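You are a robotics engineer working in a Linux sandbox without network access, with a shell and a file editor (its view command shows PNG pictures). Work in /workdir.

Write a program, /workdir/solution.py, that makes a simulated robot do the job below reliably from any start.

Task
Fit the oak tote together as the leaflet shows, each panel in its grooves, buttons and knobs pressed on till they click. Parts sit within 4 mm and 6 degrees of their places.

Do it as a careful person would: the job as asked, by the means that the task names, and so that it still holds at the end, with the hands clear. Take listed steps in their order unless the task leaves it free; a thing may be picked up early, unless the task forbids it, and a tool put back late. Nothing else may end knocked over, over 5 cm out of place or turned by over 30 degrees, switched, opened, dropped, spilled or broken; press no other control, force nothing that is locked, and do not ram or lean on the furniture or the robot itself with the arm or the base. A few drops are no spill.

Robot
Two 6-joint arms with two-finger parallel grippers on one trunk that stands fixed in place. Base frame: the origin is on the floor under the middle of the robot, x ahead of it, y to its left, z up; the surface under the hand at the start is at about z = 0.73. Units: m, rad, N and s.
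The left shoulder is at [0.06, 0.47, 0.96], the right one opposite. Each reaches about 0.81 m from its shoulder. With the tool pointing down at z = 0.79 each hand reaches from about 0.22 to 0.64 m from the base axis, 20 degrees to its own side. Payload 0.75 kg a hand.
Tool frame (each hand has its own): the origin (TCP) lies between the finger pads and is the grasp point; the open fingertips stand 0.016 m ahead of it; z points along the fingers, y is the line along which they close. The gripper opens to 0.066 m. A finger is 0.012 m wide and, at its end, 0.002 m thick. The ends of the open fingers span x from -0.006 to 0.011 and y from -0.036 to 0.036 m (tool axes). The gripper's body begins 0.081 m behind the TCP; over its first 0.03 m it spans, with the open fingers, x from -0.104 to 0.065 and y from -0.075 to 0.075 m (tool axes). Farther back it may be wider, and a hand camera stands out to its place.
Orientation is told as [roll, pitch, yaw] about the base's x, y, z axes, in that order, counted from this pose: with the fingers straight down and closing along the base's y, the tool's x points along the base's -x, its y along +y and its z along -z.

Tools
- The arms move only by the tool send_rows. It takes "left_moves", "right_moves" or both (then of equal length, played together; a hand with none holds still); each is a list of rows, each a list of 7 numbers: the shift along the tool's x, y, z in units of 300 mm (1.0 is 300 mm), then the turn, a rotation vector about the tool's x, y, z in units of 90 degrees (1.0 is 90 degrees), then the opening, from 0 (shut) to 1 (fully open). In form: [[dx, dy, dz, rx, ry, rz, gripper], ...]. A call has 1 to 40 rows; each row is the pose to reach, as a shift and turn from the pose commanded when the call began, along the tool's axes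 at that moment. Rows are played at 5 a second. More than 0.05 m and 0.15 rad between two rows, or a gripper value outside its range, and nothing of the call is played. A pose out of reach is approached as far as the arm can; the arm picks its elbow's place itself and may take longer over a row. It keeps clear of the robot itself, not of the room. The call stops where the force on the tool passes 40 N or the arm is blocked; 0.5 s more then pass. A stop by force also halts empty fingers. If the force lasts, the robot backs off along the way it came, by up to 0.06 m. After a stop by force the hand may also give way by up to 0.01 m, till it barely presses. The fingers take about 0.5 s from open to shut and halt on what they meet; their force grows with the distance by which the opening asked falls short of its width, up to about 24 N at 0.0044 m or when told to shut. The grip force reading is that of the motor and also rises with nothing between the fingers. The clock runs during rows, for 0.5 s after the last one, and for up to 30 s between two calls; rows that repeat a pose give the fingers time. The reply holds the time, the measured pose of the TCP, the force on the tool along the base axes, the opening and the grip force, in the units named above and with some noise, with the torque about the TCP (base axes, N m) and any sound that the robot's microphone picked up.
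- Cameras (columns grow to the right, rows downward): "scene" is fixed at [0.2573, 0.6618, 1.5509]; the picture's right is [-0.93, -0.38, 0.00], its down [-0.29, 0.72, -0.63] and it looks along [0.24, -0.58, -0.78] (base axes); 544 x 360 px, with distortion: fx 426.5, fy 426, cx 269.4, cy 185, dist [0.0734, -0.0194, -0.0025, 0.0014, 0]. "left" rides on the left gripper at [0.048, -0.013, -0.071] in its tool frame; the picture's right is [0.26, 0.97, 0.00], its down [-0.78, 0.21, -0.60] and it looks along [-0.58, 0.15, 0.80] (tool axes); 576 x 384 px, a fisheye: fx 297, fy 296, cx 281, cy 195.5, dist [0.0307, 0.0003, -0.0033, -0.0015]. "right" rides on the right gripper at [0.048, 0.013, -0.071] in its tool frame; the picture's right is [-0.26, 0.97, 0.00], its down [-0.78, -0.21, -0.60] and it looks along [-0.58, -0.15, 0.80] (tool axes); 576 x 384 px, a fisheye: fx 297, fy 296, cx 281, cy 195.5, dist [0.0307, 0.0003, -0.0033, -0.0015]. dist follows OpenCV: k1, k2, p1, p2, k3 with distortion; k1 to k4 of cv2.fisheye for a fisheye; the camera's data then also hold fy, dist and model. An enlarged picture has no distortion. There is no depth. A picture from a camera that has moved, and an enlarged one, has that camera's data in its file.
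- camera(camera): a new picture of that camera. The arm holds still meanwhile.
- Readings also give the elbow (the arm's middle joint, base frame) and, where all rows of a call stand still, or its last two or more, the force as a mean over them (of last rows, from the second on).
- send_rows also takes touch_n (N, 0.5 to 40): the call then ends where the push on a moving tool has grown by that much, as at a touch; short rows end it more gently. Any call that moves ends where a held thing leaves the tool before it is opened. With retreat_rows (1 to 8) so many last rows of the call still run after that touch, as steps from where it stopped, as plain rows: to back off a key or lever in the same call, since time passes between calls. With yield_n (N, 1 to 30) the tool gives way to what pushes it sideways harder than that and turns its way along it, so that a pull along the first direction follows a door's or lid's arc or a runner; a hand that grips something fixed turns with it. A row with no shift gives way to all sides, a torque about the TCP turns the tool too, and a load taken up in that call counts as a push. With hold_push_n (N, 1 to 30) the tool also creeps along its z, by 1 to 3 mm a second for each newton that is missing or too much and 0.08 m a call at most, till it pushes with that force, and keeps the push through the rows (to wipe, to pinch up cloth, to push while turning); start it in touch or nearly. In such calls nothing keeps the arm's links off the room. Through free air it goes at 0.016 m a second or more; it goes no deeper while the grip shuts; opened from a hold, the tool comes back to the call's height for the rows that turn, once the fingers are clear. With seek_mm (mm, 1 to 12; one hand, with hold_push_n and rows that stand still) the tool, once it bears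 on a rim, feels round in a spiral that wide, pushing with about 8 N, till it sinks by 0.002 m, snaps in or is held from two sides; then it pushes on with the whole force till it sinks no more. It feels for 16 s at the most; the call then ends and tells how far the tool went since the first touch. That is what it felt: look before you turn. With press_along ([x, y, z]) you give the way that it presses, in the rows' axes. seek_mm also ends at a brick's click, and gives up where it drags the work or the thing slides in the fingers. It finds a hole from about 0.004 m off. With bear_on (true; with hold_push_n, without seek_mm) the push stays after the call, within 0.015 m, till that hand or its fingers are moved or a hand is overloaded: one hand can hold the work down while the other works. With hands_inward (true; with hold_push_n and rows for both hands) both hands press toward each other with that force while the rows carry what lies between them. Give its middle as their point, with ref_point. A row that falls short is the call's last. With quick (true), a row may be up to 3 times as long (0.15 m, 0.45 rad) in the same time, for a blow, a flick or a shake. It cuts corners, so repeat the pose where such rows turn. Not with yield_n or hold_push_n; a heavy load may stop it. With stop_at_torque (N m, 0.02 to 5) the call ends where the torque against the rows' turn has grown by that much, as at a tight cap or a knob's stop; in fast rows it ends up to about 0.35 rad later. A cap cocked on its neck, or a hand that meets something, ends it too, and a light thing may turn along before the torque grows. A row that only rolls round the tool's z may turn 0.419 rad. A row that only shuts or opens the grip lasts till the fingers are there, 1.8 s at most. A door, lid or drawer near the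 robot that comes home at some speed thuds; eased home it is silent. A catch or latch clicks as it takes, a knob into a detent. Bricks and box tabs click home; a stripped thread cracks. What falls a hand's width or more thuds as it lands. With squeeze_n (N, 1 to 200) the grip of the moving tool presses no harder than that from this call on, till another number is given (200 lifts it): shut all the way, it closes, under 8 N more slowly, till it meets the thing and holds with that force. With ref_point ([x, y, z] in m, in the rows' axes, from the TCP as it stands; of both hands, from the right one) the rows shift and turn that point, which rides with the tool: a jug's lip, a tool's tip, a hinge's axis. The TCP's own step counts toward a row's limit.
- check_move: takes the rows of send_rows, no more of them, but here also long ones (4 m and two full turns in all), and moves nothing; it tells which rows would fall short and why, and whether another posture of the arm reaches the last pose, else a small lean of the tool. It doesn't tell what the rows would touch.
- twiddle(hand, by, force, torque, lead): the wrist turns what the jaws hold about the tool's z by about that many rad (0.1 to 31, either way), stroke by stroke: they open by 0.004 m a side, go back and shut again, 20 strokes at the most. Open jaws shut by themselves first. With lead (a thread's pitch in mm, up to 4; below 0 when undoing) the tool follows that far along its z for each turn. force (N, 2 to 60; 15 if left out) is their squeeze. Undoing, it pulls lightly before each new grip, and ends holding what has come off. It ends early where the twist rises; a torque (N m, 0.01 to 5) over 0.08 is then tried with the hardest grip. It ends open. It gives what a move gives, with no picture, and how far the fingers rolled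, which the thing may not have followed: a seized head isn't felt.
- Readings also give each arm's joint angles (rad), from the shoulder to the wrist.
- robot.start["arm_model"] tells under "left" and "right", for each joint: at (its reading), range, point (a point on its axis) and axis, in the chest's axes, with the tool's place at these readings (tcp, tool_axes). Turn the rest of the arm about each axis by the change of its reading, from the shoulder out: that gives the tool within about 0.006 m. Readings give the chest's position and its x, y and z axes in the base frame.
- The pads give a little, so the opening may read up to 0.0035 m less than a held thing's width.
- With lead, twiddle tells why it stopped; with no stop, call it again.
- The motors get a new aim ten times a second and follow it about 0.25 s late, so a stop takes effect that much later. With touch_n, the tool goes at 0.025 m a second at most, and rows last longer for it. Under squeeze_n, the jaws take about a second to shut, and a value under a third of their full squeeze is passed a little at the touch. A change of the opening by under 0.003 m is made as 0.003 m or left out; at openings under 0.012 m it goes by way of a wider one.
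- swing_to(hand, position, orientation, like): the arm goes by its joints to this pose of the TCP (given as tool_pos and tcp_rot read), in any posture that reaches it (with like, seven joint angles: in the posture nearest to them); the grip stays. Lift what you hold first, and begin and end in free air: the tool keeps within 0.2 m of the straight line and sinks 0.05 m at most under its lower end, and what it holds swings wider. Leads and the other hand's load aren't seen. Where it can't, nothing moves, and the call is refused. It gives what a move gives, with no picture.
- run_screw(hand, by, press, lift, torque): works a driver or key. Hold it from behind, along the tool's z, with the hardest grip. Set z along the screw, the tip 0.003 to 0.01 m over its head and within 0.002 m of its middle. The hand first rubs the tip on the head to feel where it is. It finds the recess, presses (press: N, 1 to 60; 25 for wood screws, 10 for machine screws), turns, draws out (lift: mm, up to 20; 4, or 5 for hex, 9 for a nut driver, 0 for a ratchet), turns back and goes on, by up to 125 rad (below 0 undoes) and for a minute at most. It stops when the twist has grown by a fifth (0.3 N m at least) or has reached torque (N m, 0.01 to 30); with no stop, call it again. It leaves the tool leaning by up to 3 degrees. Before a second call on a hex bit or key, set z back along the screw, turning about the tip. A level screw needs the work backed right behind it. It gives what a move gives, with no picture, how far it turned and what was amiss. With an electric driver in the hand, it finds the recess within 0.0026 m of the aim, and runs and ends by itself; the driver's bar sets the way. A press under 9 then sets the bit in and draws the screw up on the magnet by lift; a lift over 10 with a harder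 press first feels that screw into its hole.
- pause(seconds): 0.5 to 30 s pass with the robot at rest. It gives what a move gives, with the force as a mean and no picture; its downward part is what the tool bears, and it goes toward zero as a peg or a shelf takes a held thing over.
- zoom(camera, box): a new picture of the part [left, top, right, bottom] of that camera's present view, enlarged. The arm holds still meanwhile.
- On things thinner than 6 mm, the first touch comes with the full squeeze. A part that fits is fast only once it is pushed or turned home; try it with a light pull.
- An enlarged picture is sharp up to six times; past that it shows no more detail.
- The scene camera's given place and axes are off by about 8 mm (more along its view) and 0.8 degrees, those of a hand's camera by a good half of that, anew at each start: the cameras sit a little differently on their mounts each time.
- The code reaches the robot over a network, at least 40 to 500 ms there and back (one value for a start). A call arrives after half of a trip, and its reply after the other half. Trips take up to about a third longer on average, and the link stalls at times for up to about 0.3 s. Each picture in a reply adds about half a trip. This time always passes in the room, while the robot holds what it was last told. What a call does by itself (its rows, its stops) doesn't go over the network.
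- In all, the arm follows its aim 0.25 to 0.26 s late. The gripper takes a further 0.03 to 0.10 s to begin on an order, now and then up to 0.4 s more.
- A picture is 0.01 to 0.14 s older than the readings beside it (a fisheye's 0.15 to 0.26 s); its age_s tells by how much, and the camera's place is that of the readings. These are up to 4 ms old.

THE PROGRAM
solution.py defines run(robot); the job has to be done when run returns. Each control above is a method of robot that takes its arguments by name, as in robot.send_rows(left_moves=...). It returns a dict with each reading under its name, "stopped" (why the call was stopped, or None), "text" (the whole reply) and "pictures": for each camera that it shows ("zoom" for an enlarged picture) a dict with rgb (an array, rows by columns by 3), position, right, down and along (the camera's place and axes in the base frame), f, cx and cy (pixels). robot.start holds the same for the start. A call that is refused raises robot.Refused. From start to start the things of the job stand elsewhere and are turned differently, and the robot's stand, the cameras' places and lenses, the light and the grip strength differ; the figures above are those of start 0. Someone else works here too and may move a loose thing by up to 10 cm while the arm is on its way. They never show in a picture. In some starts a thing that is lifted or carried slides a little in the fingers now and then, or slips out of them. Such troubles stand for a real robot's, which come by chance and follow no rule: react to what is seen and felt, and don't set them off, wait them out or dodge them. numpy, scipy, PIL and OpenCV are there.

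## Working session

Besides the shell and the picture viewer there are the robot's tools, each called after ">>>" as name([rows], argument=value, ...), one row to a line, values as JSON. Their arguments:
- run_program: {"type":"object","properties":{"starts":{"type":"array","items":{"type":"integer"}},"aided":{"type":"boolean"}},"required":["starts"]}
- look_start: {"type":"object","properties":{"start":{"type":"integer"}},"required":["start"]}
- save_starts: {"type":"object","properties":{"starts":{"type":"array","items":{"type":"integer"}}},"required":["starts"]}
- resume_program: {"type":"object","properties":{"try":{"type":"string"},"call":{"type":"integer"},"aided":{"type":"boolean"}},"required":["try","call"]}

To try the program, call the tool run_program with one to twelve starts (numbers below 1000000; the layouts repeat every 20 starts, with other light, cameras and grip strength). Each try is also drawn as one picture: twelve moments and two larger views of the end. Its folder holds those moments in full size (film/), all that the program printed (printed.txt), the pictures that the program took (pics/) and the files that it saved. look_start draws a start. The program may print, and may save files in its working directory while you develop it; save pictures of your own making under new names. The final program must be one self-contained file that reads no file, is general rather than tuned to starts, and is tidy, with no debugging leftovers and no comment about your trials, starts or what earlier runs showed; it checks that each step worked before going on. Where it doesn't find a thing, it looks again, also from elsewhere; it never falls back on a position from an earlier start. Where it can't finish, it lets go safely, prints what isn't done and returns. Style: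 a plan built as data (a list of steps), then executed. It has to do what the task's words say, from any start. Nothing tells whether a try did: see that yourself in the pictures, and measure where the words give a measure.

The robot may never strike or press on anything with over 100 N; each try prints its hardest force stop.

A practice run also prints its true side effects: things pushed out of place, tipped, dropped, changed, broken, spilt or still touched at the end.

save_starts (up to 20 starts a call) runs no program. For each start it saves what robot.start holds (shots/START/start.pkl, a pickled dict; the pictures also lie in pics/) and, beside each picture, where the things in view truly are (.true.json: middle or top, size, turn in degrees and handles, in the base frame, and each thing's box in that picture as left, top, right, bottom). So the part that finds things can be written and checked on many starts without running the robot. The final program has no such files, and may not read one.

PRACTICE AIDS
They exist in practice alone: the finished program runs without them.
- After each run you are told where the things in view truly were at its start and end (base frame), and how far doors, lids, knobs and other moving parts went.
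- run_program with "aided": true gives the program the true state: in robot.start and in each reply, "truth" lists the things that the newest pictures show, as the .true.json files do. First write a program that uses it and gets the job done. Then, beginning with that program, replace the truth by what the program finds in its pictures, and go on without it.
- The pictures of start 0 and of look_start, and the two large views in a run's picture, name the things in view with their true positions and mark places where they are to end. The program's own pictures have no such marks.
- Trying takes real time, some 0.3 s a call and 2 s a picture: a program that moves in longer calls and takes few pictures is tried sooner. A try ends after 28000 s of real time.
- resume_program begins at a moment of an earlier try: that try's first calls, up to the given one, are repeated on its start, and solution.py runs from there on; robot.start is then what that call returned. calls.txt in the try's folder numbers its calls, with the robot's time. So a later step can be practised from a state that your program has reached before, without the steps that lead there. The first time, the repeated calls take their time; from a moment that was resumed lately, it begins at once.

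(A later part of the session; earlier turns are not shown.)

```bash
cd /workdir && for s in 30 31 32 33 34 35 36 37 38 39; do echo "== $s"; grep -E "PRINT|SLIP|searched" runs/028_start$s/out.txt | cut -c1-190; done
```

```text
== 30
  hold v0 SLIP [ 3.7 -0.7  2.3 -0.1 -0.3  0.6] 0.27/11 0.42/32 0.42/32 0.42/32 0.42/32 0.42/32 0.42/32 0.42/32 0.42/32 gap 25.2
PRINT [365 t876 cpu181] near left post: the left hand did not get hold of the corner post
PRINT [418 t999 cpu193] near right post: the corner post is not where it was seen
[427 t1019 cpu196] searched {'corner post': 1} found [('corner post', array([685., 344., 742.]), 89)]
  hold v119 SLIP [ 4.2  0.5  4.9 -0.1 -2.1  1.4] 0.55/8 0.54/8 0.55/9 0.50/8 0.55/10 0.56/10 0.55/10 0.56/10 0.55/9 gap 4.8
  hold v0 SLIP [-3.9 -0.3 -4.2  0.1  1.8 -1.4] 0.44/12 0.47/14 0.21/1 gap 4.8
== 31
  hold v82 SLIP [ 4.8 -0.2  0.3 -1.  -1.6  1.7] 0.23/2 0.40/13 0.43/16 0.40/13 0.44/16 0.46/18 0.43/16 0.44/17 0.44/17 gap 25.1
  hold v130 SLIP [ 7.   0.3 16.5 -1.4 -1.6  0.6] 0.54/9 0.57/10 0.59/11 0.58/11 0.59/12 0.59/11 0.55/10 0.59/11 0.59/11 gap 4.8
  hold v0 SLIP [ -8.3  -0.2 -18.8   1.2   1.9  -0.9] 0.23/2 0.16/-3 0.22/1 0.21/0 0.21/1 0.46/16 0.18/-1 0.39/8 0.45/15 gap 4.8
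PRINT [529 t1048 cpu173] near left panel: the panel has slipped in the fingers
  hold v134 SLIP [ 6.9  0.3 17.3 -1.2 -1.8  0.8] 0.52/9 0.54/10 0.58/11 0.58/11 0.58/11 0.58/11 0.35/4 0.58/11 0.58/11 gap 4.8
  hold v0 SLIP [ -8.2   0.1 -17.9   1.4   2.   -0.9] 0.23/2 0.17/-2 0.25/3 0.25/2 0.25/3 0.47/17 0.26/2 0.33/5 0.48/16 gap 4.8
PRINT [539 t1075 cpu182] near left panel: the panel has slipped in the fingers
  hold v138 SLIP [ 6.9  0.3 17.3 -1.2 -1.8  0.7] 0.50/8 0.53/9 0.55/10 0.56/10 0.33/4 0.56/10 0.33/4 0.56/11 0.56/10 gap 4.8
  hold v0 SLIP [ -8.3  -0.1 -18.2   1.4   2.   -0.8] 0.22/1 0.22/1 0.22/2 0.24/1 0.21/1 0.47/17 0.17/-1 0.35/6 0.47/16 gap 4.8
PRINT [549 t1101 cpu189] near left panel: the panel has slipped in the fingers
  hold v142 SLIP [ 7.   0.4 17.7 -1.2 -1.9  0.8] 0.52/9 0.55/10 0.58/11 0.58/11 0.58/11 0.58/11 0.36/4 0.58/11 0.58/11 gap 4.8
  hold v0 SLIP [ -8.    0.4 -17.3   1.4   2.5  -1.5] 0.23/2 0.22/1 0.24/2 0.20/0 0.23/2 0.45/15 0.24/1 0.39/8 0.45/15 gap 4.8
PRINT [559 t1129 cpu197] near left panel: the panel has slipped in the fingers
  hold v158 SLIP [ 7.4 -0.8 20.1  0.7 -1.4 -0.4] 0.46/8 0.44/7 0.50/9 0.46/8 0.50/10 0.50/9 0.49/9 0.50/9 0.50/9 gap 4.8
  hold v159 SLIP [ -7.6  -0.1 -17.   -1.    1.2   0.9] 0.37/5 0.37/5 0.43/7 0.37/5 0.44/7 0.43/7 0.38/6 0.44/7 0.44/7 gap 4.8
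== 32
  hold v5 SLIP [ 0.6  1.1 -2.3  0.3 -5.6 -4.2] 0.44/17 0.47/21 0.40/16 0.46/20 0.50/24 0.50/24 0.55/23 0.52/25 0.51/25 gap 25.5
PRINT [348 t596 cpu110] far right post: the corner post is no longer where it was seen
[356 t612 cpu116] searched {'corner post': 1} found [('corner post', array([384., -71., 752.]), 89)]
  hold v100 SLIP [-23.8   1.1   2.7  -0.5 -34.7  -2.3] 0.32/8 0.31/8 0.32/8 0.31/9 0.38/11 0.34/9 0.33/10 0.40/16 0.40/16 gap 25.2
  hold v101 SLIP [  6.7   0.9  -3.3   1.1 -48.8   0.8] 0.12/-6 0.12/-6 0.21/0 0.40/8 0.22/1 0.21/1 0.43/10 0.43/9 0.43/10 gap 25.2
PRINT [431 t773 cpu144] near left post: no grasp brings the corner post to its place
PRINT [431 t773 cpu144] near left post: no grasp brings the corner post to its place
PRINT [431 t773 cpu144] near left post: no grasp brings the corner post to its place
PRINT [431 t773 cpu144] near left post: no grasp brings the corner post to its place
PRINT [431 t773 cpu144] near left post: no grasp brings the corner post to its place
PRINT [431 t773 cpu144] near left post: no grasp brings the corner post to its place
PRINT [431 t773 cpu144] near left post: no grasp brings the corner post to its place
PRINT [431 t773 cpu145] near left post: no grasp brings the corner post to its place
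== 33
  hold v92 SLIP [12.3 -0.3  5.2  0.3 26.8  0. ] 0.29/2 0.41/5 0.39/5 0.53/9 0.40/5 0.41/5 0.53/9 0.51/8 0.53/9 gap 4.8
  hold v93 SLIP [-5.7  0.4 -5.3 -0.1 -2.8 -0. ] 0.42/5 0.54/9 0.56/9 0.54/9 0.57/9 0.55/9 0.52/8 0.58/9 0.58/9 gap 4.8
  hold v109 SLIP [ 4.4  0.3  8.2 -0.  -0.9 -0.1] 0.43/8 0.45/8 0.57/12 0.55/12 0.56/12 0.57/12 0.56/12 0.57/12 0.57/12 gap 4.8
== 34
== 35
  hold v77 SLIP [ 7.8  0.1 13.4  0.  -5.8  0.2] 0.23/2 0.42/16 0.51/23 0.51/23 0.52/23 0.51/23 0.52/23 0.51/23 0.51/23 gap 25.2
  hold v78 SLIP [ 0.3 -0.4  7.  -0.6 73.3 -0.4] 0.39/14 0.40/14 0.40/15 0.51/18 0.41/15 0.40/15 0.51/19 0.52/19 0.53/20 gap 25.2
  hold v79 SLIP [  6.6   0.3  -2.1   0.9 -73.1   0.5] 0.38/13 0.38/13 0.41/14 0.54/25 0.43/16 0.44/16 0.55/25 0.54/25 0.54/25 gap 25.2
  hold v91 SLIP [ 1.   0.7 -5.7  0.7 -1.5 -0.2] 0.34/4 0.45/8 0.49/9 0.46/8 0.50/9 0.49/9 0.47/9 0.48/9 0.50/9 gap 4.9
PRINT [444 t977 cpu162] near left panel: out of the left hand's reach
  hold v121 SLIP [ 7.3  1.1 10.8 -0.4 -3.3  0.5] 0.27/2 0.46/8 0.48/9 0.49/9 0.51/9 0.50/9 0.49/9 0.50/9 0.52/10 gap 4.9
  hold v0 SLIP [ -5.7  -0.4 -21.1   1.    0.7  -0.5] 0.26/3 0.26/3 0.25/3 0.26/3 0.27/4 0.44/12 0.27/4 0.44/12 0.44/12 gap 4.9
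PRINT [464 t1035 cpu176] near left panel: the panel has slipped in the fingers
== 36
  hold v73 SLIP [ 1.1 -1.3  8.4 -1.  -1.1 -0.7] 0.57/8 0.63/9 0.64/10 0.65/10 0.66/10 0.69/11 0.67/11 0.70/11 0.70/11 gap 4.8
  hold v76 SLIP [-4.7 -0.5 -1.1 -0.3  2.6 -0. ] 0.48/6 0.53/7 0.64/8 0.64/8 0.64/8 0.63/8 0.63/8 0.65/8 0.65/8 gap 4.8
== 37
  hold v119 SLIP [ 7.7  0.8 22.5 -0.8 -3.3  1.1] 0.49/9 0.49/9 0.55/11 0.53/10 0.56/11 0.56/11 0.56/11 0.56/11 0.57/12 gap 5.0
  hold v0 SLIP [ -7.9   0.4 -22.    0.9   2.6  -1.3] 0.25/3 0.20/-0 0.26/4 0.26/1 0.25/3 0.38/9 0.20/0 0.30/4 0.46/13 gap 5.0
PRINT [485 t1153 cpu139] near left panel: the panel has slipped in the fingers
PRINT [721 t1640 cpu188] far right button: the button is not where it was seen
[732 t1671 cpu190] searched {'button': 1} found [('button', array([370., 121., 748.]), 1)]
  hold v0 SLIP [-0.1  0.1  0.3 -0.1 -6.6 -0.2] 0.46/34 0.62/56 0.36/21 0.62/56 0.62/56 0.62/56 0.62/56 0.62/56 0.62/56 gap 24.5
== 38
  hold v80 SLIP [-1.  -1.1  6.4 -1.  -1.2 -0.8] 0.46/4 0.55/6 0.59/7 0.55/6 0.68/8 0.68/8 0.62/7 0.65/8 0.67/8 gap 4.9
  hold v0 SLIP [ 1.1  0.2 -5.3 -0.1  0.3 -0.3] 0.46/13 0.47/13 0.24/2 gap 4.9
  hold v133 SLIP [ 4.9  0.1 -1.   0.4 -0.2 -0.1] 0.51/8 0.52/8 0.59/10 0.52/8 0.60/10 0.59/10 0.52/8 0.59/10 0.60/10 gap 4.9
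  hold v0 SLIP [-7.1 -0.1  1.4 -0.2 -1.7 -0.6] 0.30/5 0.52/17 0.32/6 0.52/17 0.53/17 0.54/18 0.53/17 0.54/18 0.52/17 gap 4.9
PRINT [532 t1254 cpu177] left end panel: the panel has slipped in the fingers
  hold v137 SLIP [ 4.3  0.2 -1.5  0.1 -0.6 -0.1] 0.49/7 0.49/7 0.61/10 0.49/7 0.60/10 0.60/10 0.48/7 0.61/10 0.60/10 gap 4.9
  hold v0 SLIP [-6.6 -0.2  1.6 -0.2 -0.5 -0.2] 0.30/5 0.47/14 0.45/13 0.47/14 0.52/17 0.53/17 0.51/17 0.52/17 0.50/16 gap 4.9
PRINT [542 t1290 cpu191] left end panel: the panel has slipped in the fingers
  hold v141 SLIP [ 5.   0.2 -1.6  0.1 -0.2 -0.1] 0.49/7 0.48/7 0.59/10 0.48/7 0.59/10 0.57/10 0.48/7 0.59/10 0.60/10 gap 4.9
  hold v0 SLIP [-6.3 -0.   1.1 -0.2 -1.1 -0.2] 0.35/8 0.48/15 0.33/7 0.55/19 0.56/19 0.56/19 0.56/19 0.56/19 0.56/19 gap 4.9
PRINT [552 t1325 cpu205] left end panel: the panel has slipped in the fingers
  hold v145 SLIP [ 3.9  0.2 -1.3  0.1 -0.8 -0.4] 0.51/8 0.51/8 0.62/11 0.52/8 0.62/11 0.61/11 0.52/8 0.62/11 0.62/11 gap 4.9
  hold v0 SLIP [-5.6 -0.1  1.1 -0.2 -0.6 -0.1] 0.37/9 0.53/18 0.34/7 0.53/18 0.54/18 0.54/18 0.54/18 0.54/18 0.54/18 gap 4.9
  hold v0 SLIP [-1.1 -0.1  0.8  0.6  8.8 -0.6] 0.66/19 0.68/20 0.31/4 gap 30.8
PRINT [694 t1620 cpu246] far right button: the button has slipped in the fingers
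  hold v0 SLIP [-0.7  0.   0.6  0.4  6.3 -0.5] 0.69/21 0.70/21 0.69/21 gap 30.4
== 39
  hold v51 SLIP [-20.1   0.4   5.1   0.1  -4.1  -0.2] 0.53/22 0.53/22 0.51/25 0.48/23 0.44/21 0.52/26 0.47/22 0.52/26 0.51/25 gap 25.0
PRINT [249 t508 cpu94] far right post: the corner post is no longer where it was seen
[257 t524 cpu98] searched {'corner post': 1} found [('corner post', array([348.,  18., 753.]), 90)]
PRINT [295 t630 cpu119] far right post: the grooves of the corner post face the wrong way
PRINT [489 t963 cpu159] far left panel: no grasp brings a panel to its place
PRINT [489 t963 cpu161] far left panel: no grasp brings a panel to its place
PRINT [489 t963 cpu164] far left panel: no grasp brings a panel to its place
PRINT [489 t963 cpu167] far left panel: no grasp brings a panel to its place
PRINT [489 t963 cpu170] far left panel: no grasp brings a panel to its place
PRINT [489 t963 cpu173] far left panel: no grasp brings a panel to its place
PRINT [489 t963 cpu176] far left panel: no grasp brings a panel to its place
PRINT [489 t963 cpu179] far left panel: no grasp brings a panel to its place
```

View /workdir/runs/028_start30/film.png

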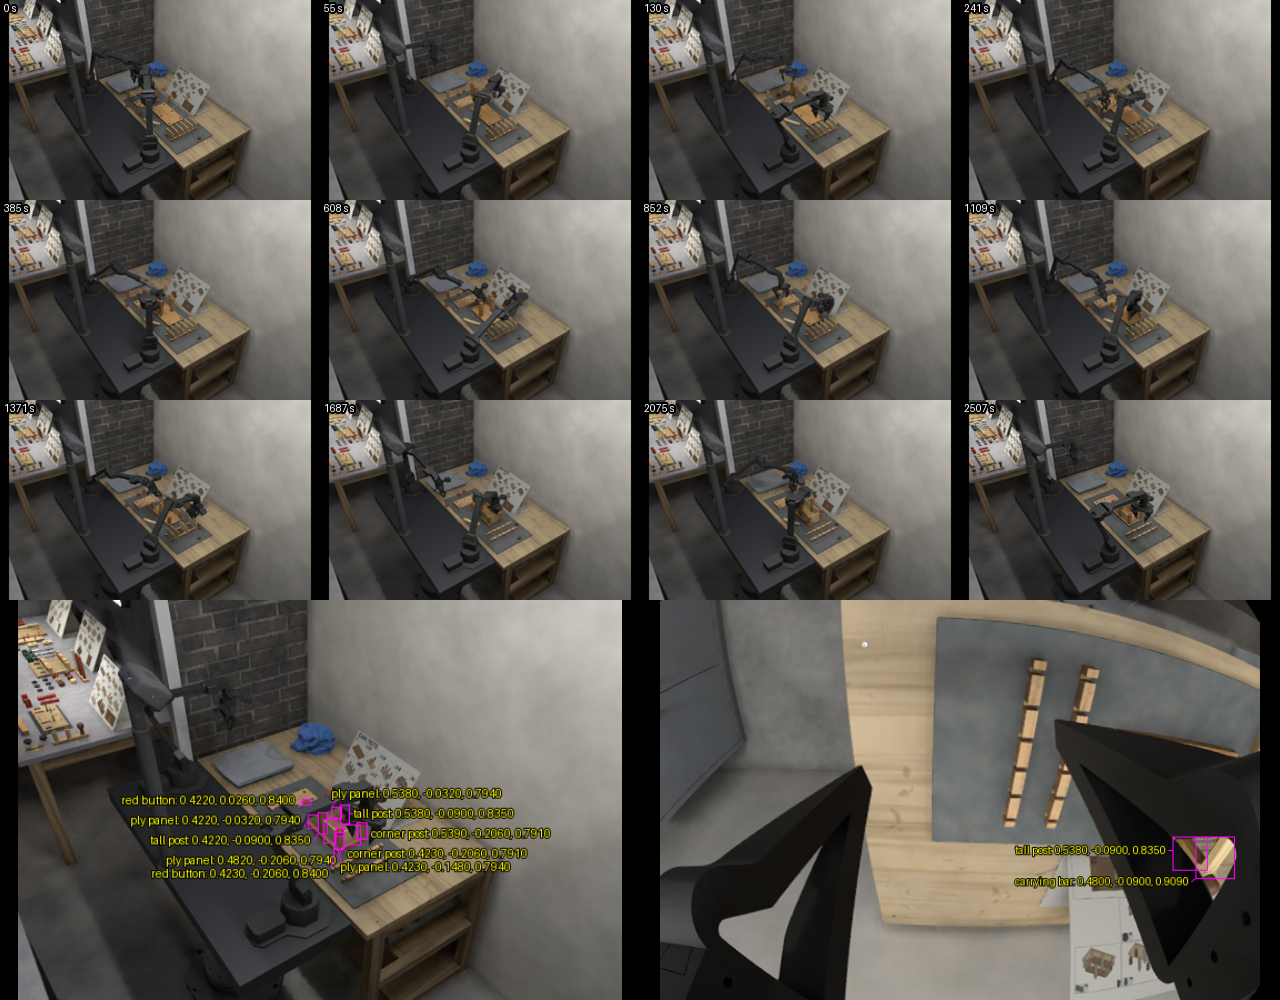

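```bash
cd /workdir && grep -v CHECKPOINT runs/028_start39/out.txt | sed -n '/STEP 2/,$p' | grep -vE "edged|plunged|  look|  shut|seated" | cut -c1-200 | head -70
```

```text
STEP 2 far left post [179 t363 cpu69]
[188 t386 cpu71] sight corner post [ 0.3 -0.3  0. ] 0deg tilt 0 0.56 v[34, 35, 36]
[188 t386 cpu71] pick left corner post [328. -35. 756.] p[ 0.  0. 55.] az180 t45   room 0.30
  see v37 [-1.1 -0.4  0.2  0.1 -0.3  0.1] 0.50/58
  hold v38  [-0.4 -0.3 -0.4 -0.   0.6  0.5] 0.45/27 0.45/27 0.47/28 gap 25.0
[196 t399 cpu73] fit left p[-0.  0. 53.] az0 t45 drop 0 room 0.06
  hold v39  [-0.   0.  -0.1  0.1  0.1 -0.1] 0.46/28 0.46/28 0.46/28 gap 25.0
  let go at [585.7  19.8 760.8] [ 0.2 -0.4] F[1.3, -3.8, 6.0] gap 25.0
[218 t432 cpu77] measure [-0.7  0.   0.4 -0.1 -0.1 -0.3] 0.54 v[44, 45] 
STEP 3 far right post [218 t432 cpu77]
[226 t450 cpu79] sight corner post [ 0.2 -0.2 -0.1] 0deg tilt 0 0.56 v[46, 47, 48]
[226 t450 cpu79] pick left corner post [631. 281. 755.] p[ 0.  0. 14.] az90 t25   room 0.32
  see v49 [-0.6 -0.3  0.8  0.1  0.   0.8] 0.53/47
  hold v50  [ 1.2 -0.3 -0.3 -0.8 -1.7 -0.8] 0.51/20 0.55/23 0.50/19 0.55/23 0.56/23 0.51/20 0.56/23 0.51/20 0.56/23 gap 25.0
[235 t466 cpu86] set down left at [349. -59. 756.]  
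  hold v51 SLIP [-20.1   0.4   5.1   0.1  -4.1  -0.2] 0.53/22 0.53/22 0.51/25 0.48/23 0.44/21 0.52/26 0.47/22 0.52/26 0.51/25 gap 25.0
[237 t478 cpu93] set down left at [349. -59. 756.]  
  hold v52  [ 0.3  0.  -0.3 -0.   0.3  0. ] 0.48/23 0.48/23 0.49/24 gap 25.0
  let go at [349.1 -60.4 758.4] [-0.3  0. ] F[-1.4, 3.7, 8.6] gap 25.0
[249 t508 cpu94] sight corner post [0. 0. 0.] 0deg tilt 0 0.56 v[46, 47, 48]
PRINT [249 t508 cpu94] far right post: the corner post is no longer where it was seen
[257 t524 cpu98] searched {'corner post': 1} found [('corner post', array([348.,  18., 753.]), 90)]
[265 t547 cpu100] sight corner post [-0.   0.3  0.2] 91deg tilt 90 0.51 v[53, 54, 55]
[265 t547 cpu100] pick left corner post [348. -14. 753.] p[ 0.  0. 14.] az180 t90   room 0.25
  see v56 [-0.2 -0.8  0.4  0.4 -0.6  0.2] 0.40/44
  see v57 [-1.  -0.5 -0.5  0.7  2.8  0.1] 0.40/47
  hold v58  [ 0.1  0.2 -1.5  1.9  0.1  0.4] 0.40/22 0.41/23 0.40/22 0.41/23 0.41/23 0.41/23 0.41/23 0.39/21 0.41/23 gap 25.0
[274 t565 cpu107] hand over from left p[ 0.  0. 55.] az0 t15 at [288. 119. 887.]
  hold v59  [ 0.2 -0.2 -0.4  0.   0.2 -0.2] 0.40/22 0.40/22 0.41/23 0.40/22 0.40/22 0.41/23 0.40/22 0.41/23 0.41/23 gap 25.0
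  see v60 [-1.2 -0.1  2.8  0.3 -0.8  0.4] 0.54/44
  let go at [285.3 119.9 884.8] [33.9 15.1] F[9.1, -4.4, -5.9] gap 25.0
  hold v61  [-0.1  0.2  0.6  0.4  0.   0.3] 0.50/25 0.50/25 0.50/25 gap 25.0
[287 t606 cpu115] fit right p[ 0. -0. 56.] az91 t15 drop 0 room 0.26
  hold v62  [-0.1  0.   0.  -0.   0.   0. ] 0.52/26 0.52/26 0.52/26 gap 25.0
PRINT [295 t630 cpu119] far right post: the grooves of the corner post face the wrong way
[295 t630 cpu119] set down right at [ 348. -179.  756.]  
  hold v65  [ 0.  -0.1 -0.3 -0.1 -0.  -0.3] 0.55/24 0.55/24 0.55/25 gap 25.0
  let go at [ 347.6 -178.4  755. ] [ 0.1 -0.2] F[0.8, 1.9, 5.2] gap 25.0
[311 t669 cpu122] sight corner post [ 0.4 -0.9  0.5] 0deg tilt 0 0.52 v[66, 67, 68]
[311 t669 cpu123] pick right corner post [ 348. -179.  756.] p[ 0.  0. 35.] az0 t15   room 0.44
  see v69 [ 0.2  1.5  0.9 -0.7  0.2 -1.1] 0.51/43
  hold v70  [ 0.5  0.2  2.  -0.4  1.  -0.7] 0.42/19 0.43/19 0.45/21 gap 25.3
[319 t687 cpu127] fit right p[ 0. -0. 36.] az88 t16 drop 0 room 0.25
  hold v71  [ 0.5  0.2 -0.4  0.5 -1.2  1.1] 0.46/22 0.47/22 0.47/22 gap 25.3
  let go at [ 583.3 -210.1  758.8] [ 0.2 -0.2] F[-14.0, -5.6, 4.9] gap 25.3
[340 t726 cpu131] measure [ 0.2  0.5  1.   0.2 -0.1  0.1] 0.46 v[76, 77] 
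STEP 4 near left post [340 t726 cpu131]
[346 t740 cpu131] sight corner post [ 0.1 -0.1  0.2] 0deg tilt 0 0.54 v[78, 79, 80]
[346 t740 cpu132] pick left corner post [615.  80. 756.] p[ 0.  0. 55.] az90 t35   room 0.19
  see v81 [-0.2  0.  -0.  -0.1 -0.2  0.5] 0.58/52
  hold v82  [-0.   0.1 -0.6  1.1  0.4  0.1] 0.44/21 0.44/21 0.44/21 gap 25.1
[354 t754 cpu133] fit left p[ 0. -0. 55.] az1 t36 drop 0 room 0.33
  hold v83  [ 0.1  0.  -0.   0.1  0.1 -0.4] 0.44/21 0.44/21 0.45/22 gap 25.1
  let go at [470.4  21.3 760.3] [ 0.1 -0.4] F[-8.0, 10.0, 9.2] gap 25.0
[408 t821 cpu144] measure [ 0.  -0.   0.5 -0.1 -0.  -0.3] 0.53 v[100, 101] 
STEP 5 near right post [408 t821 cpu144]
[415 t836 cpu146] sight corner post [-0.2  0.2  0.4] 0deg tilt 0 0.55 v[102, 103, 104]
[415 t836 cpu146] pick left corner post [654. 134. 756.] p[ 0.  0. 55.] az180 t55   room 0.12
  see v105 [ 0.2 -0.7 -0.5  0.7  0.4  0.9] 0.61/66
  hold v106  [ 0.2  0.1 -1.3  1.6 -0.1 -0.2] 0.48/27 0.49/27 0.48/27 gap 25.3
[423 t852 cpu148] set down left at [349. -59. 756.]  
  hold v107  [ 0.   0.  -0.   0.1 -0.1 -0. ] 0.52/30 0.52/30 0.52/30 gap 25.3
  let go at [348.6 -61.2 756.4] [-0.3  0.3] F[-5.9, 7.8, 7.5] gap 25.3
[439 t891 cpu150] sight corner post [ 1.3 -0.   0.8] 0deg tilt 0 0.49 v[108, 109, 110]
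[439 t891 cpu150] pick right corner post [350. -61. 756.] p[ 0.  0. 35.] az0 t25   room 0.31
  see v111 [-0.6 -0.  -0.3 -0.1  0.2 -0.3] 0.56/50
  hold v112  [ 1.3  0.4  0.2 -0.6  0.3  1.4] 0.47/24 0.47/24 0.47/24 gap 25.3
[447 t910 cpu152] fit right p[ 1. -0. 36.] az-2 t25 drop 0 room 0.29
  hold v113  [ 0.   0.   0.1  0.  -0.  -0.1] 0.47/24 0.47/24 0.47/24 gap 25.3
  let go at [ 468.2 -208.7  758.8] [-0.5 -0.2] F[2.0, 2.8, 6.4] gap 25.3
```

```bash
cd /workdir && cat src/h_plan.py
```

```text
# --------------------------------------------------------------------------------------
# Choosing grasps: which hand picks a part up, whether it is passed on, and which hand fits it
# --------------------------------------------------------------------------------------
PINCH = np.array([3, 0, 7]) * MM   # the middle of the pads' touch, in the tool's frame
TIP = np.array([6, 0, 16]) * MM     # where the shut fingers touch what they press on
STANDOFF = 45 * MM
PASSING, RESTING = 4.0, 6.0        # the costs of one handover and of setting a part down to take it anew
TILTS = (-45, -30, -15, 0, 15, 25, 35, 45, 55, 65, 78, 90, 102, 115, 128, 140)


def grasp(point, heading, tilt, roll=0):
    R = about(0, roll * DEG) @ about(2, heading * DEG) @ about(1, -tilt * DEG) @ TOOL_DOWN
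    return pose(R, np.array(point) * MM - R @ PINCH)


def in_holder(thing):
    return thing.kind in HOLDERS and thing.T[2, 2] > 0.99


def backed(T, distance):
    return T @ shift(z=-distance)


class Closing:
    """A way of shutting the fingers on a part: askew, so that it turns to the pads; higher up; or with less play."""

    def __init__(self, roll=0, yaw=0, higher=0, slack=9.5):
        self.skew = twist(np.r_[0, 0, 0, roll * DEG, 0, yaw * DEG], PINCH)
        self.higher, self.slack = higher * MM, slack * MM
        self.askew = bool(roll or yaw)
        self.cost = abs(roll) / 5 + abs(yaw) / 8 + higher / 7 + (9.5 - slack) / 5

    def tool(self, T):
        return moved(T, UP * self.higher) @ self.skew


PLAIN, RAISED = Closing(), Closing(higher=3.5)
CLOSINGS = sorted((Closing(roll, yaw, higher, slack) for roll in (0, -12, 12) for higher in (0, 3.5)
                   for yaw, slack in ((0, 9.5), (0, 5.5), (-18, 9.5), (18, 9.5))), key=lambda closing: closing.cost)


class Handling:
    """The grasps of one kind of part, as tool poses in its frame, with what each costs when fitting the part.

    `lift` is the way up after a pick, `alike` holds the turns that leave the part as it is, `rests` the sides that
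    may be uppermost when it is set down, each with a cost, `leans` the angles by which it may then still have to tip,
    and `drops` the heights above its place from which it may be left to slide home."""

    def __init__(self, kind, grasps, lift, alike, rests=(), leans=(0,), drops=(0,)):
        self.bulk, self.extent = SHAPES[kind].bulk, SHAPES[kind].extent
        self.lift, self.alike, self.rests, self.leans, self.drops = lift * MM, alike, rests, leans, np.array(drops) * MM
        G, costs = (np.array(x) for x in zip(*grasps))
        fits = BODY.bulk.at(G).gap(self.bulk) > 6 * MM
        self.G, self.costs, self.rows = G[fits], costs[fits], {}

    def width(self, G):
        return np.ptp(G[..., :3, 1] @ self.extent.T, axis=-1)

    def opening(self, G, closing=PLAIN):
        return self.width(G) + 2 * closing.slack

    def cost(self, G):
        """The cost of the listed grasp that is most like G."""
        return self.costs[np.argmin(np.linalg.norm(self.G[:, :3, 3] - G[:3, 3], axis=1) + 0.05 * turn_between(self.G, G))]

    def risk(self, G):
        """A cost for holding the part near an end, where a little slip would lose it."""
        lo, hi = self.extent.min(0), self.extent.max(0)
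        return 2 * np.sum(((G[..., :3, :3] @ PINCH + G[..., :3, 3] - (lo + hi) / 2) / np.maximum((hi - lo) / 2, 0.015)) ** 2, -1)

    def restings(self, G):
        """The ways to set the part down from grasp G: their cost, its pose when let go and its pose at rest."""
        for up, cost in self.rests:
            if abs(up @ G[:3, 1]) < 0.125 and up @ G[:3, 2] < -0.3:
                R = axes_from(up, G[:3, 1]).T
                for lean in self.leans:
                    yield cost + abs(lean) / 15, self.grounded(about(1, lean * DEG) @ R), self.grounded(R)

    def grounded(self, R):
        """The pose in which the part, so turned, touches the level plane at the origin with its middle above it."""
        points = self.extent @ R.T
        return pose(R, -np.r_[(points.min(0) + points.max(0))[:2] / 2, points[:, 2].min()])

    def passes_from(self, G):
        """The cost of handing the part over between grasp G and each listed grasp."""
        gaps, some = np.zeros(len(self.G)), np.flatnonzero(self.G[:, :3, 2] @ G[:3, 2] < 0.5)
        others, open_hand = self.G[some], hand_boxes(self.opening(G))
        coming = hand_boxes(self.opening(others)).at(np.array([others, backed(others, 0.02)]))
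        leaving = open_hand.at(G) + open_hand.at(backed(G, 0.02))
        gaps[some] = np.minimum(coming.gap(hand_boxes(self.width(G)).at(G), 0.012).min(0),
                                hand_boxes(self.width(others)).at(others).gap(leaving, 0.012))
        return np.where(gaps > 2.5 * MM, PASSING + 4 * (1 - gaps / 0.012) ** 2, NEVER)

    def passed(self, values):
        """For each listed grasp, the least cost by way of a handover to a hand whose grasps have these values."""
        best = np.full(len(values), NEVER)
        order = np.argsort(values)[:(values < NEVER).sum()]
        for k in np.r_[order[:25], order[25::1 + len(order) // 35]]:
            if k not in self.rows:
                self.rows[k] = self.passes_from(self.G[k])
            best = np.minimum(best, self.rows[k] + values[k])
        return best


def post_grasps(heights):
    return [(grasp((0, 0, h), a, t), h / 60 + (abs(t - 25) / 40) ** 2 + (t < 0))
            for a in (0, 90, 180, 270) for t in TILTS for h in heights]


def panel_grasps():
    return [(grasp((x, 0, z), a, t), abs(x) / 60 + min(abs(t - 15) / 40, 1.3) ** 2 + (t < 0))
            for a in (0, 180) for t in (-45, -30, -15, 0, 8, 15, 25, 35, 45, 55, 65, 75, 82, 90, 115, 140)
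            for x in (-40, -28, -14, 0, 14, 28, 40) for z in (-15, 0, 16, 25)]


def bar_grasps():
    return [(grasp((x, 0, 0), a, t, roll), abs(x) / 40 + (abs(t - 15) / 40) ** 2 + (t < 0) + roll % 180 / 45)
            for a in (0, 180) for t in TILTS[:-4] for x in (-58, -25, 0, 25, 58) for roll in (0, 90, 180, 270)]


def cap_grasps(height, middle):
    """Grasps from above to fit it by, and others by which to turn it over."""
    return ([(grasp((0, 0, height), a, t), (abs(t - 15) / 35) ** 2)
             for a in range(0, 360, 15) for t in (-20, 0, 10, 20, 30, 40, 50)]
            + [(grasp((0, 0, middle), a, t), NEVER)
               for a in range(0, 360, 15) for t in (-150, -120, -90, -60, 65, 78, 90, 102, 115, 130, 145, 160, 180)])


FLANKS = [(side, 0) for side in (EX, -EX, EY, -EY)]
CAP_RESTS = [(EZ, 0)] + [(T[:3, 0], 4) for T in turns(24)]
HANDLING = {
    "tall post": Handling("tall post", post_grasps((30, 65, 95, 122)), 30, turns(2), FLANKS),
    "corner post": Handling("corner post", post_grasps((14, 35, 55)), 30, turns(1), FLANKS + [(EZ, 1)]),
    "panel": Handling("panel", panel_grasps(), 45, turns(2), [(EZ, 40), (-EZ, 40), (EX, 60), (-EX, 60)], drops=(0, 12, 24, 34, 44)),
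    "bar": Handling("bar", bar_grasps(), 25, np.concatenate([turns(2), turns(2) @ pose(about(0, math.pi))]),
                    [(side, 0) for side in (EY, -EY, EZ, -EZ)]),
    "button": Handling("button", cap_grasps(12.5, 8), 25, turns(24), CAP_RESTS, (0, -22, 22)),
    "knob": Handling("knob", cap_grasps(15, 11), 25, turns(24), CAP_RESTS, (0, -22, 22)),
}
MEETING_TURNS = pose(Rotation.random(900, random_state=0).as_matrix())
MEETING_POINTS = [(x, y, z) for x in (0.3, 0.38) for y in (-0.1, 0, 0.1) for z in (0.92, 0.99, 1.06)]


class Planner:
    def __init__(self, room):
        self.room = room

    def access(self, arm, tools, widths, obstacles, rise, slack=PLAIN.slack, margin=1.5 * MM, spare=-0.08):
        """Cost of working with the tool at each of these poses: coming in open, and going up by `rise` shut."""
        costs, q = np.full(len(tools), NEVER), arm.posture(tools)
        some = np.flatnonzero((arm.chain.room(q) > spare) & (tools[:, 2, 2] < 0.3))
        tools = tools[some]
        q = arm.posture(np.array([tools, backed(tools, STANDOFF / 2), backed(tools, STANDOFF)]
                                 + [moved(tools, UP * rise * share) for share in (0.33, 0.67, 1)]))
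        room = arm.chain.room(q).min(0)
        ok = (room > spare) & (np.ptp(q, axis=0).max(-1) < 0.9 + 3 * rise)
        if ok.any():
            shut = np.broadcast_to(widths, costs.shape)[some[ok]]
            gap = arm.boxes(q[:, ok], shut + np.repeat([[2 * slack], [0]], 3, 0), False).gap(obstacles, 0.012).min(0)
            cramped = (1 - gap / 0.012) ** 2 + 2 * np.maximum(1 - gap / (4 * MM), 0)
            stretched = 2 * np.maximum(1 - room[ok] / 0.3, 0) ** 2 + 30 * np.maximum(0.05 - room[ok], 0)
            costs[some[ok]] = np.where(gap > margin, cramped + stretched, NEVER)
        return costs

    def picks(self, arm, thing, obstacles, enough=1.2):
        """For each listed grasp, the cost of picking the part up and the best closing; `enough` ends the search."""
        how = HANDLING[thing.kind]
        costs, widths, tools, rise = [], how.width(how.G), thing.T @ how.G, self.room.way_up(thing, how.lift)
        for closing in itertools.takewhile(lambda closing: not (closing.askew and in_holder(thing)), CLOSINGS):
            if costs and np.min(costs) < closing.cost + enough:
                break
            costs.append(closing.cost + self.access(arm, closing.tool(tools), widths, obstacles, rise, closing.slack, -MM))
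        return np.min(costs, 0), [CLOSINGS[k] for k in np.argmin(costs, 0)]

    def easiest_pick(self, thing, obstacles):
        nearer = min(self.room.arms, key=lambda arm: norm(thing.middle() - arm.chain.shoulder))
        cost = self.picks(nearer, thing, obstacles, 2)[0].min()
        return cost if cost < 3 else min(cost, self.picks(nearer.partner, thing, obstacles, 2)[0].min())

    def fits(self, arm, thing, G, goal, rise):
        """The cost of fitting the part at the goal, by height of letting go, way in which it is alike, and grasp."""
        how, obstacles = HANDLING[thing.kind], self.room.obstacles(without=[thing])
        tools, widths = ((goal @ how.alike)[:, None] @ G).reshape(-1, 4, 4), np.tile(how.width(G), len(how.alike))
        costs = [self.access(arm, moved(tools, UP * drop), widths, obstacles, rise - drop) + (drop > 0) + drop / 0.02
                 for drop in how.drops]
        return np.reshape(costs, (len(costs), len(how.alike), len(G)))

    def direct(self, thing, goal, rise):
        """For each arm and listed grasp, the cost of fitting the part."""
        how, costs = HANDLING[thing.kind], {}
        some = np.flatnonzero(how.costs < NEVER)
        for arm in self.room.arms:
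            costs[arm] = how.costs + how.risk(how.G)
            costs[arm][some] += self.fits(arm, thing, how.G[some], goal, rise).min((0, 1))
        return costs

    def values(self, kind, direct, handovers):
        """For each arm and listed grasp, the least cost of fitting the part with up to so many handovers."""
        how, values = HANDLING[kind], direct
        for _ in range(handovers):
            values = {arm: np.minimum(direct[arm], how.risk(how.G) + how.passed(values[arm.partner])) for arm in direct}
        return values

    def resting_place(self, giver, thing, G, values, obstacles, beat=NEVER):
        """The best way, if one costs less than `beat`, to set the part down from grasp G where a hand can take it by a
        grasp of good value: the cost, the part's pose when let go and its pose at rest."""
        how, room, best = HANDLING[thing.kind], self.room, (beat, None, None)
        restings, least = list(how.restings(G)), RESTING + min(costs.min() for costs in values.values())
        if not restings or least >= beat:
            return best
        spots, options = room.free_spots(thing, obstacles), []
        for extra, released, resting in restings:
            for top, place, crowded in spots:
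                T = shift(*place) @ turns(16)
                costs = extra + crowded + self.access(giver, T @ released @ G, how.width(G), obstacles, how.lift)
                costs[~room.bears(top, thing, T @ resting)] = NEVER
                options += [(costs[k], T[k] @ released, T[k] @ resting) for k in np.argsort(costs)[:1 + 2 * (resting[2, 2] < 0.9 or len(how.alike) < 9)]]
        for cost, released, resting in sorted(options, key=first)[:30]:
            for arm in room.arms if cost + least < best[0] else ():
                good = values[arm] < best[0]
                tools, widths = RAISED.tool(resting @ how.G[good]), how.width(how.G[good])
                taking = self.access(arm, tools, widths, obstacles, how.lift) + values[arm][good]
                best = min(best, (RESTING + cost + taking.min(initial=NEVER), released, resting), key=first)
        return best

    def meeting(self, giver, thing, given, taken):
        """The part's pose in the air at which the other hand can take it over, or None."""
        taker, how = giver.partner, HANDLING[thing.kind]
        middle = (given[:3, 3] + taken[:3, 3]) / 2
        T = np.concatenate([pose(MEETING_TURNS, p - MEETING_TURNS[:, :3, :3] @ middle) for p in MEETING_POINTS])
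        cost, postures = 5 * T[:, 2, 3], []
        for arm, G in ((giver, given), (taker, taken)):
            q = arm.posture(np.array([T @ G, backed(T @ G, STANDOFF)]))
            room = arm.chain.room(q).min(0)
            cost += np.where((room > 0.12) & (np.abs(q[1] - q[0]).max(1) < 0.6), 0, NEVER)
            cost += 0.15 * (q[0, :, 3] ** 2 + q[0, :, 5] ** 2) + 3 * np.maximum(0.5 - room, 0)
            postures.append(q)
        order = np.argsort(cost)[:min(150, (cost < NEVER).sum())]
        if not len(order):
            return None
        obstacles = self.room.obstacles(without=[thing])
        boxes = [arm.boxes(q[:, order], how.opening(given), False) for arm, q in zip((giver, taker), postures)]
        gap = np.minimum(boxes[0].gap(obstacles).min(0), boxes[1].gap(obstacles).min(0))
        free = order[np.minimum(gap, how.bulk.at(T[order]).gap(obstacles)) > 0.028]
        return T[free[0]] if len(free) else None
```

```bash
cd /workdir && cat vs2.py; python vs2.py 4 0.8 028_start39:50,51,52 028_start32:100,101 028_start31:130 028_start38:133 028_start35:78; sed -n 1,287p src/c_fit.py
```

```text
# vs2.py cols scale run:n,n,n run:n ...
from dev import *
ims=[cv2.imread(f'{glob.glob("runs/"+a.split(":")[0])[0]}/v{int(n):03d}.jpg') for a in sys.argv[3:] for n in a.split(':')[1].split(',')]
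sheet(ims,int(sys.argv[1]),scale=float(sys.argv[2]),rgb=False)


# --------------------------------------------------------------------------------------
# Shapes, and fitting their edges to pictures
# --------------------------------------------------------------------------------------
class Shape:
    """Edges to be seen, convex pieces that hide what lies behind them, and boxes to keep clear of."""

    def __init__(self, spacing):
        self.spacing = spacing
        self.P, self.D, self.id = np.zeros((0, 3)), np.zeros((0, 3)), np.zeros(0, int)
        self.cores = np.zeros((0, 2, 3))
        self.hulls, self.skins = [], []
        self.bulk = Boxes()
        self.extent = np.zeros((0, 3))

    def add(self, P, D, ids):
        self.P, self.D = np.vstack([self.P, P]), np.vstack([self.D, D])
        self.id = np.r_[self.id, self.id.max(initial=-1) + 1 + ids]
        return self

    def line(self, a, b):
        a, b = np.array(a, float), np.array(b, float)
        n = max(3, int(norm(b - a) / self.spacing))
        return self.add(a + np.outer((np.arange(n) + 1) / (n + 1), b - a), np.tile(unit(b - a), (n, 1)),
                        np.zeros(n, int))

    def loop(self, corners, z):
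        for a, b in zip(corners, corners[1:] + corners[:1]):
            self.line((*a, z), (*b, z))
        return self

    def prism(self, corners, z0, z1):
        for c in corners:
            self.line((*c, z0), (*c, z1))
        return self.loop(corners, z0).loop(corners, z1)

    def ring(self, x, y, z, r):
        n = max(16, int(6.3 * r / self.spacing))
        a = np.arange(n) * 2 * math.pi / n
        return self.add(np.column_stack([x + r * np.cos(a), y + r * np.sin(a), np.full(n, z)]),
                        np.column_stack([-np.sin(a), np.cos(a), 0 * a]), np.arange(n) * 4 // n)

    def hull(self, points):
        planes = ConvexHull(points).equations
        self.hulls.append(planes[np.unique(np.round(planes, 4), axis=0, return_index=True)[1]])
        self.extent = np.vstack([self.extent, points])
        return self

    def lathe(self, profile):
        """A convex body of revolution about the z axis, from (radius, height) pairs."""
        a = np.arange(48) * math.pi / 24
        skin = np.array([[r * math.cos(t), r * math.sin(t), z] for r, z in profile for t in a])
        self.skins.append(skin)
        return self.hull(skin[::4])

    def core(self, lo, hi):
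        self.cores = np.vstack([self.cores, [[lo, hi]]])
        self.extent = np.vstack([self.extent, list(itertools.product(*zip(lo, hi)))])
        return self

    def fill(self, lo, hi):
        self.bulk += Boxes.between([lo, hi])
        return self

    def block(self, lo, hi):
        corners = [(lo[0], lo[1]), (hi[0], lo[1]), (hi[0], hi[1]), (lo[0], hi[1])]
        return self.prism(corners, lo[2], hi[2]).core(lo, hi).fill(lo, hi)

    def edges(self, eye):
        """Points, directions and line numbers of the edges as seen from `eye` (shape's frame)."""
        parts = [(self.P, self.D, self.id)]
        for k, skin in enumerate(self.skins):
            view = axes_from(skin.mean(0) - eye, unit([0.31, 0.57, 0.76]))
            flat = (skin - eye) @ view
            rim = skin[cv2.convexHull((1000 * flat[:, :2] / flat[:, 2:]).astype(np.float32), returnPoints=False)[:, 0]]
            rim = np.vstack([rim, rim[:1]])
            steps = np.diff(rim, axis=0)
            run = np.r_[0, np.cumsum(np.linalg.norm((steps @ view)[:, :2], axis=1))]
            n = max(24, int(run[-1] / self.spacing))
            at = (np.arange(n) + 0.5) / n * run[-1]
            P = np.column_stack([np.interp(at, run, rim[:, i]) for i in range(3)])
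            D = unit(steps[np.searchsorted(run, at) - 1] @ view * [1, 1, 0]) @ view.T
            parts.append((P, D, 500 + 10 * k + np.arange(n) * 8 // n))
        return [np.concatenate(x) for x in zip(*parts)]


def square(x, y, hx, hy=None):
    hy = hx if hy is None else hy
    return [(x - hx, y - hy), (x + hx, y - hy), (x + hx, y + hy), (x - hx, y + hy)]


def hidden(eye, pts, solids, slack=0.4 * MM):
    """Which points are hidden from the eye by these (shape, pose) pairs."""
    out = np.zeros(len(pts), bool)
    for shape, T in solids:
        Ti = inv(T)
        o = apply(Ti, eye)
        d = apply(Ti, pts) - o
        d[np.abs(d) < 1e-9] = 1e-9
        if len(shape.cores):
            t0 = (shape.cores[:, 0] + slack - o)[:, None] / d
            t1 = (shape.cores[:, 1] - slack - o)[:, None] / d
            enter, leave = np.minimum(t0, t1).max(2), np.maximum(t0, t1).min(2)
            out |= ((enter < leave) & (enter < 1) & (leave > 0)).any(0)
        for planes in shape.hulls:
            rate = d @ planes[:, :3].T
            t = -(planes[:, :3] @ o + planes[:, 3] + slack) / np.where(np.abs(rate) < 1e-12, 1e-12, rate)
            enter, leave = np.where(rate < 0, t, -1).max(1), np.where(rate < 0, 9, t).min(1)
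            out |= (enter < leave) & (enter < 1) & (leave > 0)
    return out


def in_view(pic, solids):
    """The solids that may show in the picture."""
    Ti, out = inv(pic.T), []
    for shape, T in solids:
        if len(shape.extent):
            C = apply(Ti @ T, shape.extent)
            uv = pic.pixels(C)
            if (C[:, 2] > 0).any() and (uv.max(0) > 0).all() and (uv.min(0) < (pic.w, pic.h)).all():
                out.append((shape, T))
    return out


def sample(image, uv):
    flat = uv.reshape(len(uv), -1, 2).astype(np.float32)
    out = cv2.remap(image, flat, None, cv2.INTER_LINEAR, borderMode=cv2.BORDER_REPLICATE)
    return out.reshape(uv.shape[:-1] + image.shape[2:])


def edge_points(pic, movers, solids, limit):
    """Visible edge points of the movers: place, pixel, normal in the picture, line number."""
    eye = pic.T[:3, 3]
    parts = []
    for k, (shape, T) in enumerate(movers):
        P, D, ids = shape.edges(apply(inv(T), eye))
        parts.append((apply(T, P), D @ T[:3, :3].T, ids + 1000 * k))
    P, D, ids = (np.concatenate(x) for x in zip(*parts))
    C = apply(inv(pic.T), P)
    uv = pic.pixels(C)
    step = pic.project(P + D * 1e-4) - uv
    size = np.linalg.norm(step, axis=1) * np.linalg.norm(C, axis=1) / pic.f[0] / 1e-4
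    keep = np.flatnonzero((C[:, 2] > 0.015) & pic.inside(uv, 5) & (size > 0.2))
    cells = np.floor(uv[keep] / 3).astype(int) @ [1, 1000] + ids[keep] * 1000000
    keep = keep[np.sort(np.unique(cells, return_index=True)[1])]
    keep = keep[~hidden(eye, P[keep], movers)]
    keep = keep[~hidden(eye, P[keep], solids + [(s, pic.T @ T) for s, T in pic.screens])]
    if len(keep) > limit:
        keep = keep[np.linspace(0, len(keep) - 1, limit).astype(int)]
    tangent = unit(step[keep])
    return P[keep], uv[keep], np.column_stack([-tangent[:, 1], tangent[:, 0]]), ids[keep]


def edge_candidates(pic, uv, normal, reach, most=5):
    """For each point, the offsets along its normal at which an edge crosses, and their strengths."""
    across = np.arange(-reach - 2, reach + 3, dtype=float)
    tangent = np.column_stack([normal[:, 1], -normal[:, 0]])
    grid = (uv[:, None, None] + normal[:, None, None] * across[None, :, None, None]
            + tangent[:, None, None] * np.array([-2.0, 0.0, 2.0])[None, None, :, None])
    strip = sample(pic.tone(), grid)
    line = strip.mean(2)
    g = np.linalg.norm(line[:, 2:] - line[:, :-2], axis=-1) / 2
    sideways = np.linalg.norm(strip[:, 2:-2, 2] - strip[:, 2:-2, 0], axis=-1) / 4
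    slope = g * np.exp(line[:, 1:-1, 0])
    a, b, c, g = slope[:, :-2], slope[:, 1:-1], slope[:, 2:], g[:, 1:-1]
    strength = g ** 2 / (g ** 2 + 0.02 ** 2) * g / (g + 0.02) * g ** 2 / (g ** 2 + 1.5 * sideways ** 2 + 1e-9)
    strength *= (b > a) & (b >= c)
    offset = across[2:-2] + np.clip(0.5 * (a - c) / np.minimum(a - 2 * b + c, -1e-9), -0.5, 0.5)
    best = np.argsort(-strength, axis=1)[:, :most]
    return np.take_along_axis(offset, best, 1), np.take_along_axis(strength, best, 1)


def measure(views, movers, pivot, cov, limit, least):
    """For the visible edge points: how a motion shifts them, and where edges were found beside them."""
    rows = []
    for pic, solids in views:
        P, uv, normal, ids = edge_points(pic, movers, solids, limit)
        if len(P) < 4:
            continue
        slope = np.stack([np.sum((pic.project(P + e * 1e-5) - uv) * normal, 1) for e in np.eye(3)], 1) / 1e-5
        J = np.hstack([slope, np.cross(P - pivot, slope)])
        reach = int(np.clip(2.5 * np.percentile(np.sqrt(np.sum(J @ cov * J, 1)), 90), least, 45))
        offset, strength = edge_candidates(pic, uv, normal, reach, 3 + reach // 6)
        pad = ((0, 0), (0, 10 - offset.shape[1]))
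        rows.append((J, np.pad(offset, pad), np.pad(strength, pad), ids + 100000 * len(rows)))
    if not rows:
        return None
    J, offset, strength, ids = (np.concatenate(x) for x in zip(*rows))
    used = strength.any(0)
    return (J, offset[:, used], strength[:, used], ids) if used.any() else None


def climb(J, offset, strength, weight, starts, widths, pull):
    """Moves many guesses at once uphill on the edge agreement; `pull` is the prior's whitened mean."""
    x = starts.astype(np.float32)
    J, offset, strength = (v.astype(np.float32) for v in (J, offset, strength))
    JJ = (J[:, :, None] * J[:, None, :]).reshape(len(J), 36)
    for width in widths:
        r = offset[None] - (x @ J.T)[..., None]
        w = strength * np.exp(np.maximum(-0.5 / width ** 2 * r * r, -20))
        total = w.sum(2)
        k = weight / (total + 0.15) / width ** 2
        H = ((k * total) @ JJ).reshape(-1, 6, 6).astype(float) + np.eye(6)
        x = (x + np.linalg.solve(H, ((k * (w * r).sum(2)) @ J - (x - pull))[..., None])[..., 0]).astype(np.float32)
    r = offset[None] - (x @ J.T)[..., None]
    agree = (strength * np.exp(np.maximum(-0.5 / widths[-1] ** 2 * r * r, -20))).max(2)
    return x, H, agree


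class Fit:
    """Finds the rigid motion that lays the movers' edges on those in the pictures.

    `cov` is the covariance of that motion (shift, then turn about `pivot`, in base axes).
    `score` is the share of the edges that were found, `support` their amount, `worth` what it has beyond chance,
    and `info` the inverse covariance."""

    def __init__(self, pics, movers, solids, pivot, cov, guesses=60, limit=260):
        self.pivot = pivot = np.array(pivot, float)
        self.motion, self.twist, self.info, self.cov = np.eye(4), np.zeros(6), np.zeros((6, 6)), cov
        self.score = self.support = self.worth = 0.0
        views = [(pic, in_view(pic, solids)) for pic in pics]
        values, vectors = np.linalg.eigh(cov)
        root = vectors * np.sqrt(np.maximum(values, 1e-14))
        total = np.zeros(6)
        for stage in range(3):
            now = twist(total, pivot)
            data = measure(views, [(s, now @ T) for s, T in movers], pivot + total[:3],
                           cov * (1, 0.01, 0)[stage], limit * (1, 2, 2)[stage], (4, 5, 3)[stage])
            if data is None:
                return
            J, offset, strength, ids = data
            _, index, counts = np.unique(ids, return_inverse=True, return_counts=True)
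            weight = (1 / np.sqrt(counts[index])).astype(np.float32)
            J, pull = J @ root, np.linalg.solve(root, -total)
            starts, widths = np.zeros((1, 6)), (1.5, 1.2, 1.0, 1.0) if stage == 1 else (1.0, 0.8, 0.8, 0.8)
            if stage == 0:
                starts = np.random.default_rng(0).normal(size=(guesses, 6)) * np.linspace(0, 1.2, guesses)[:, None]
                widths = np.geomspace(np.clip(0.35 * np.median(np.linalg.norm(J, axis=1)), 1.5, 6), 1.1, 9)
            x, H, agree = climb(J, offset, strength, weight, starts, widths, pull)
            best = int(np.argmax(agree @ weight - 0.25 * np.sum((x - pull) ** 2, 1)))
            step = root @ x[best]
            total = np.r_[total[:3] + step[:3], rotvec(rot(step[3:]) @ rot(total[3:]))]
        unroot = np.linalg.inv(root)
        self.motion, self.twist = twist(total, pivot), total
        self.info = unroot.T @ (H[best] - np.eye(6)) @ unroot
        self.cov = root @ np.linalg.inv(H[best]) @ root.T
        self.support = float(agree[best] @ weight)
        self.score, self.worth = self.support / float(weight.sum()), self.support - 0.2 * float(weight.sum())


def fit_from(starts, pics, movers, solids, pivot, cov, guesses=60):
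    """The best of the fits that begin with each of these motions."""
    fits = [Fit(pics, [(shape, start @ T) for shape, T in movers], solids, pivot, cov, guesses) for start in starts]
    found, start = max(zip(fits, starts), key=lambda pair: pair[0].worth)
    found.motion = found.motion @ start
    return found


def worth(found):
    return found.worth


def clearer(likely, other):
    """The likely fit, unless the other one is clearly better."""
    return other if other.worth > 1.1 * likely.worth + 0.6 else likely


class Belief:
    """A joint Gaussian over small motions about one pivot, narrowed picture by picture. Each motion moves a group of
    things, or a picture's camera; `priors` holds each group with the covariance of its motion."""

    def __init__(self, pivot, priors):
        self.pivot, self.groups, self.cov = pivot, [group for group, _ in priors], block_diag(*(cov for _, cov in priors))

    def observe(self, pic, things, solids):
        """Fits things that move together to a picture and, if the fit is good, moves all by it. Gives the fit's score."""
        A = np.kron([[(things[0] in group) - (pic in group) for group in self.groups]], np.eye(6))
        before = A @ self.cov @ A.T + spread((0.12, 0.12, 1), 0.2, axes_from(self.pivot - pic.T[:3, 3], pic.T[:3, 1]))
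        found = Fit([pic], [thing.solid() for thing in things], solids, self.pivot, before)
        if found.score > 0.3 and found.support > 3:
            gain = self.cov @ A.T @ np.linalg.inv(before)
            self.cov = self.cov + gain @ (found.cov - before) @ gain.T
            for group, step in zip(self.groups, (gain @ found.twist).reshape(-1, 6)):
                for member in group:
                    member.T = twist(step, self.pivot) @ member.T
        return found.score
```

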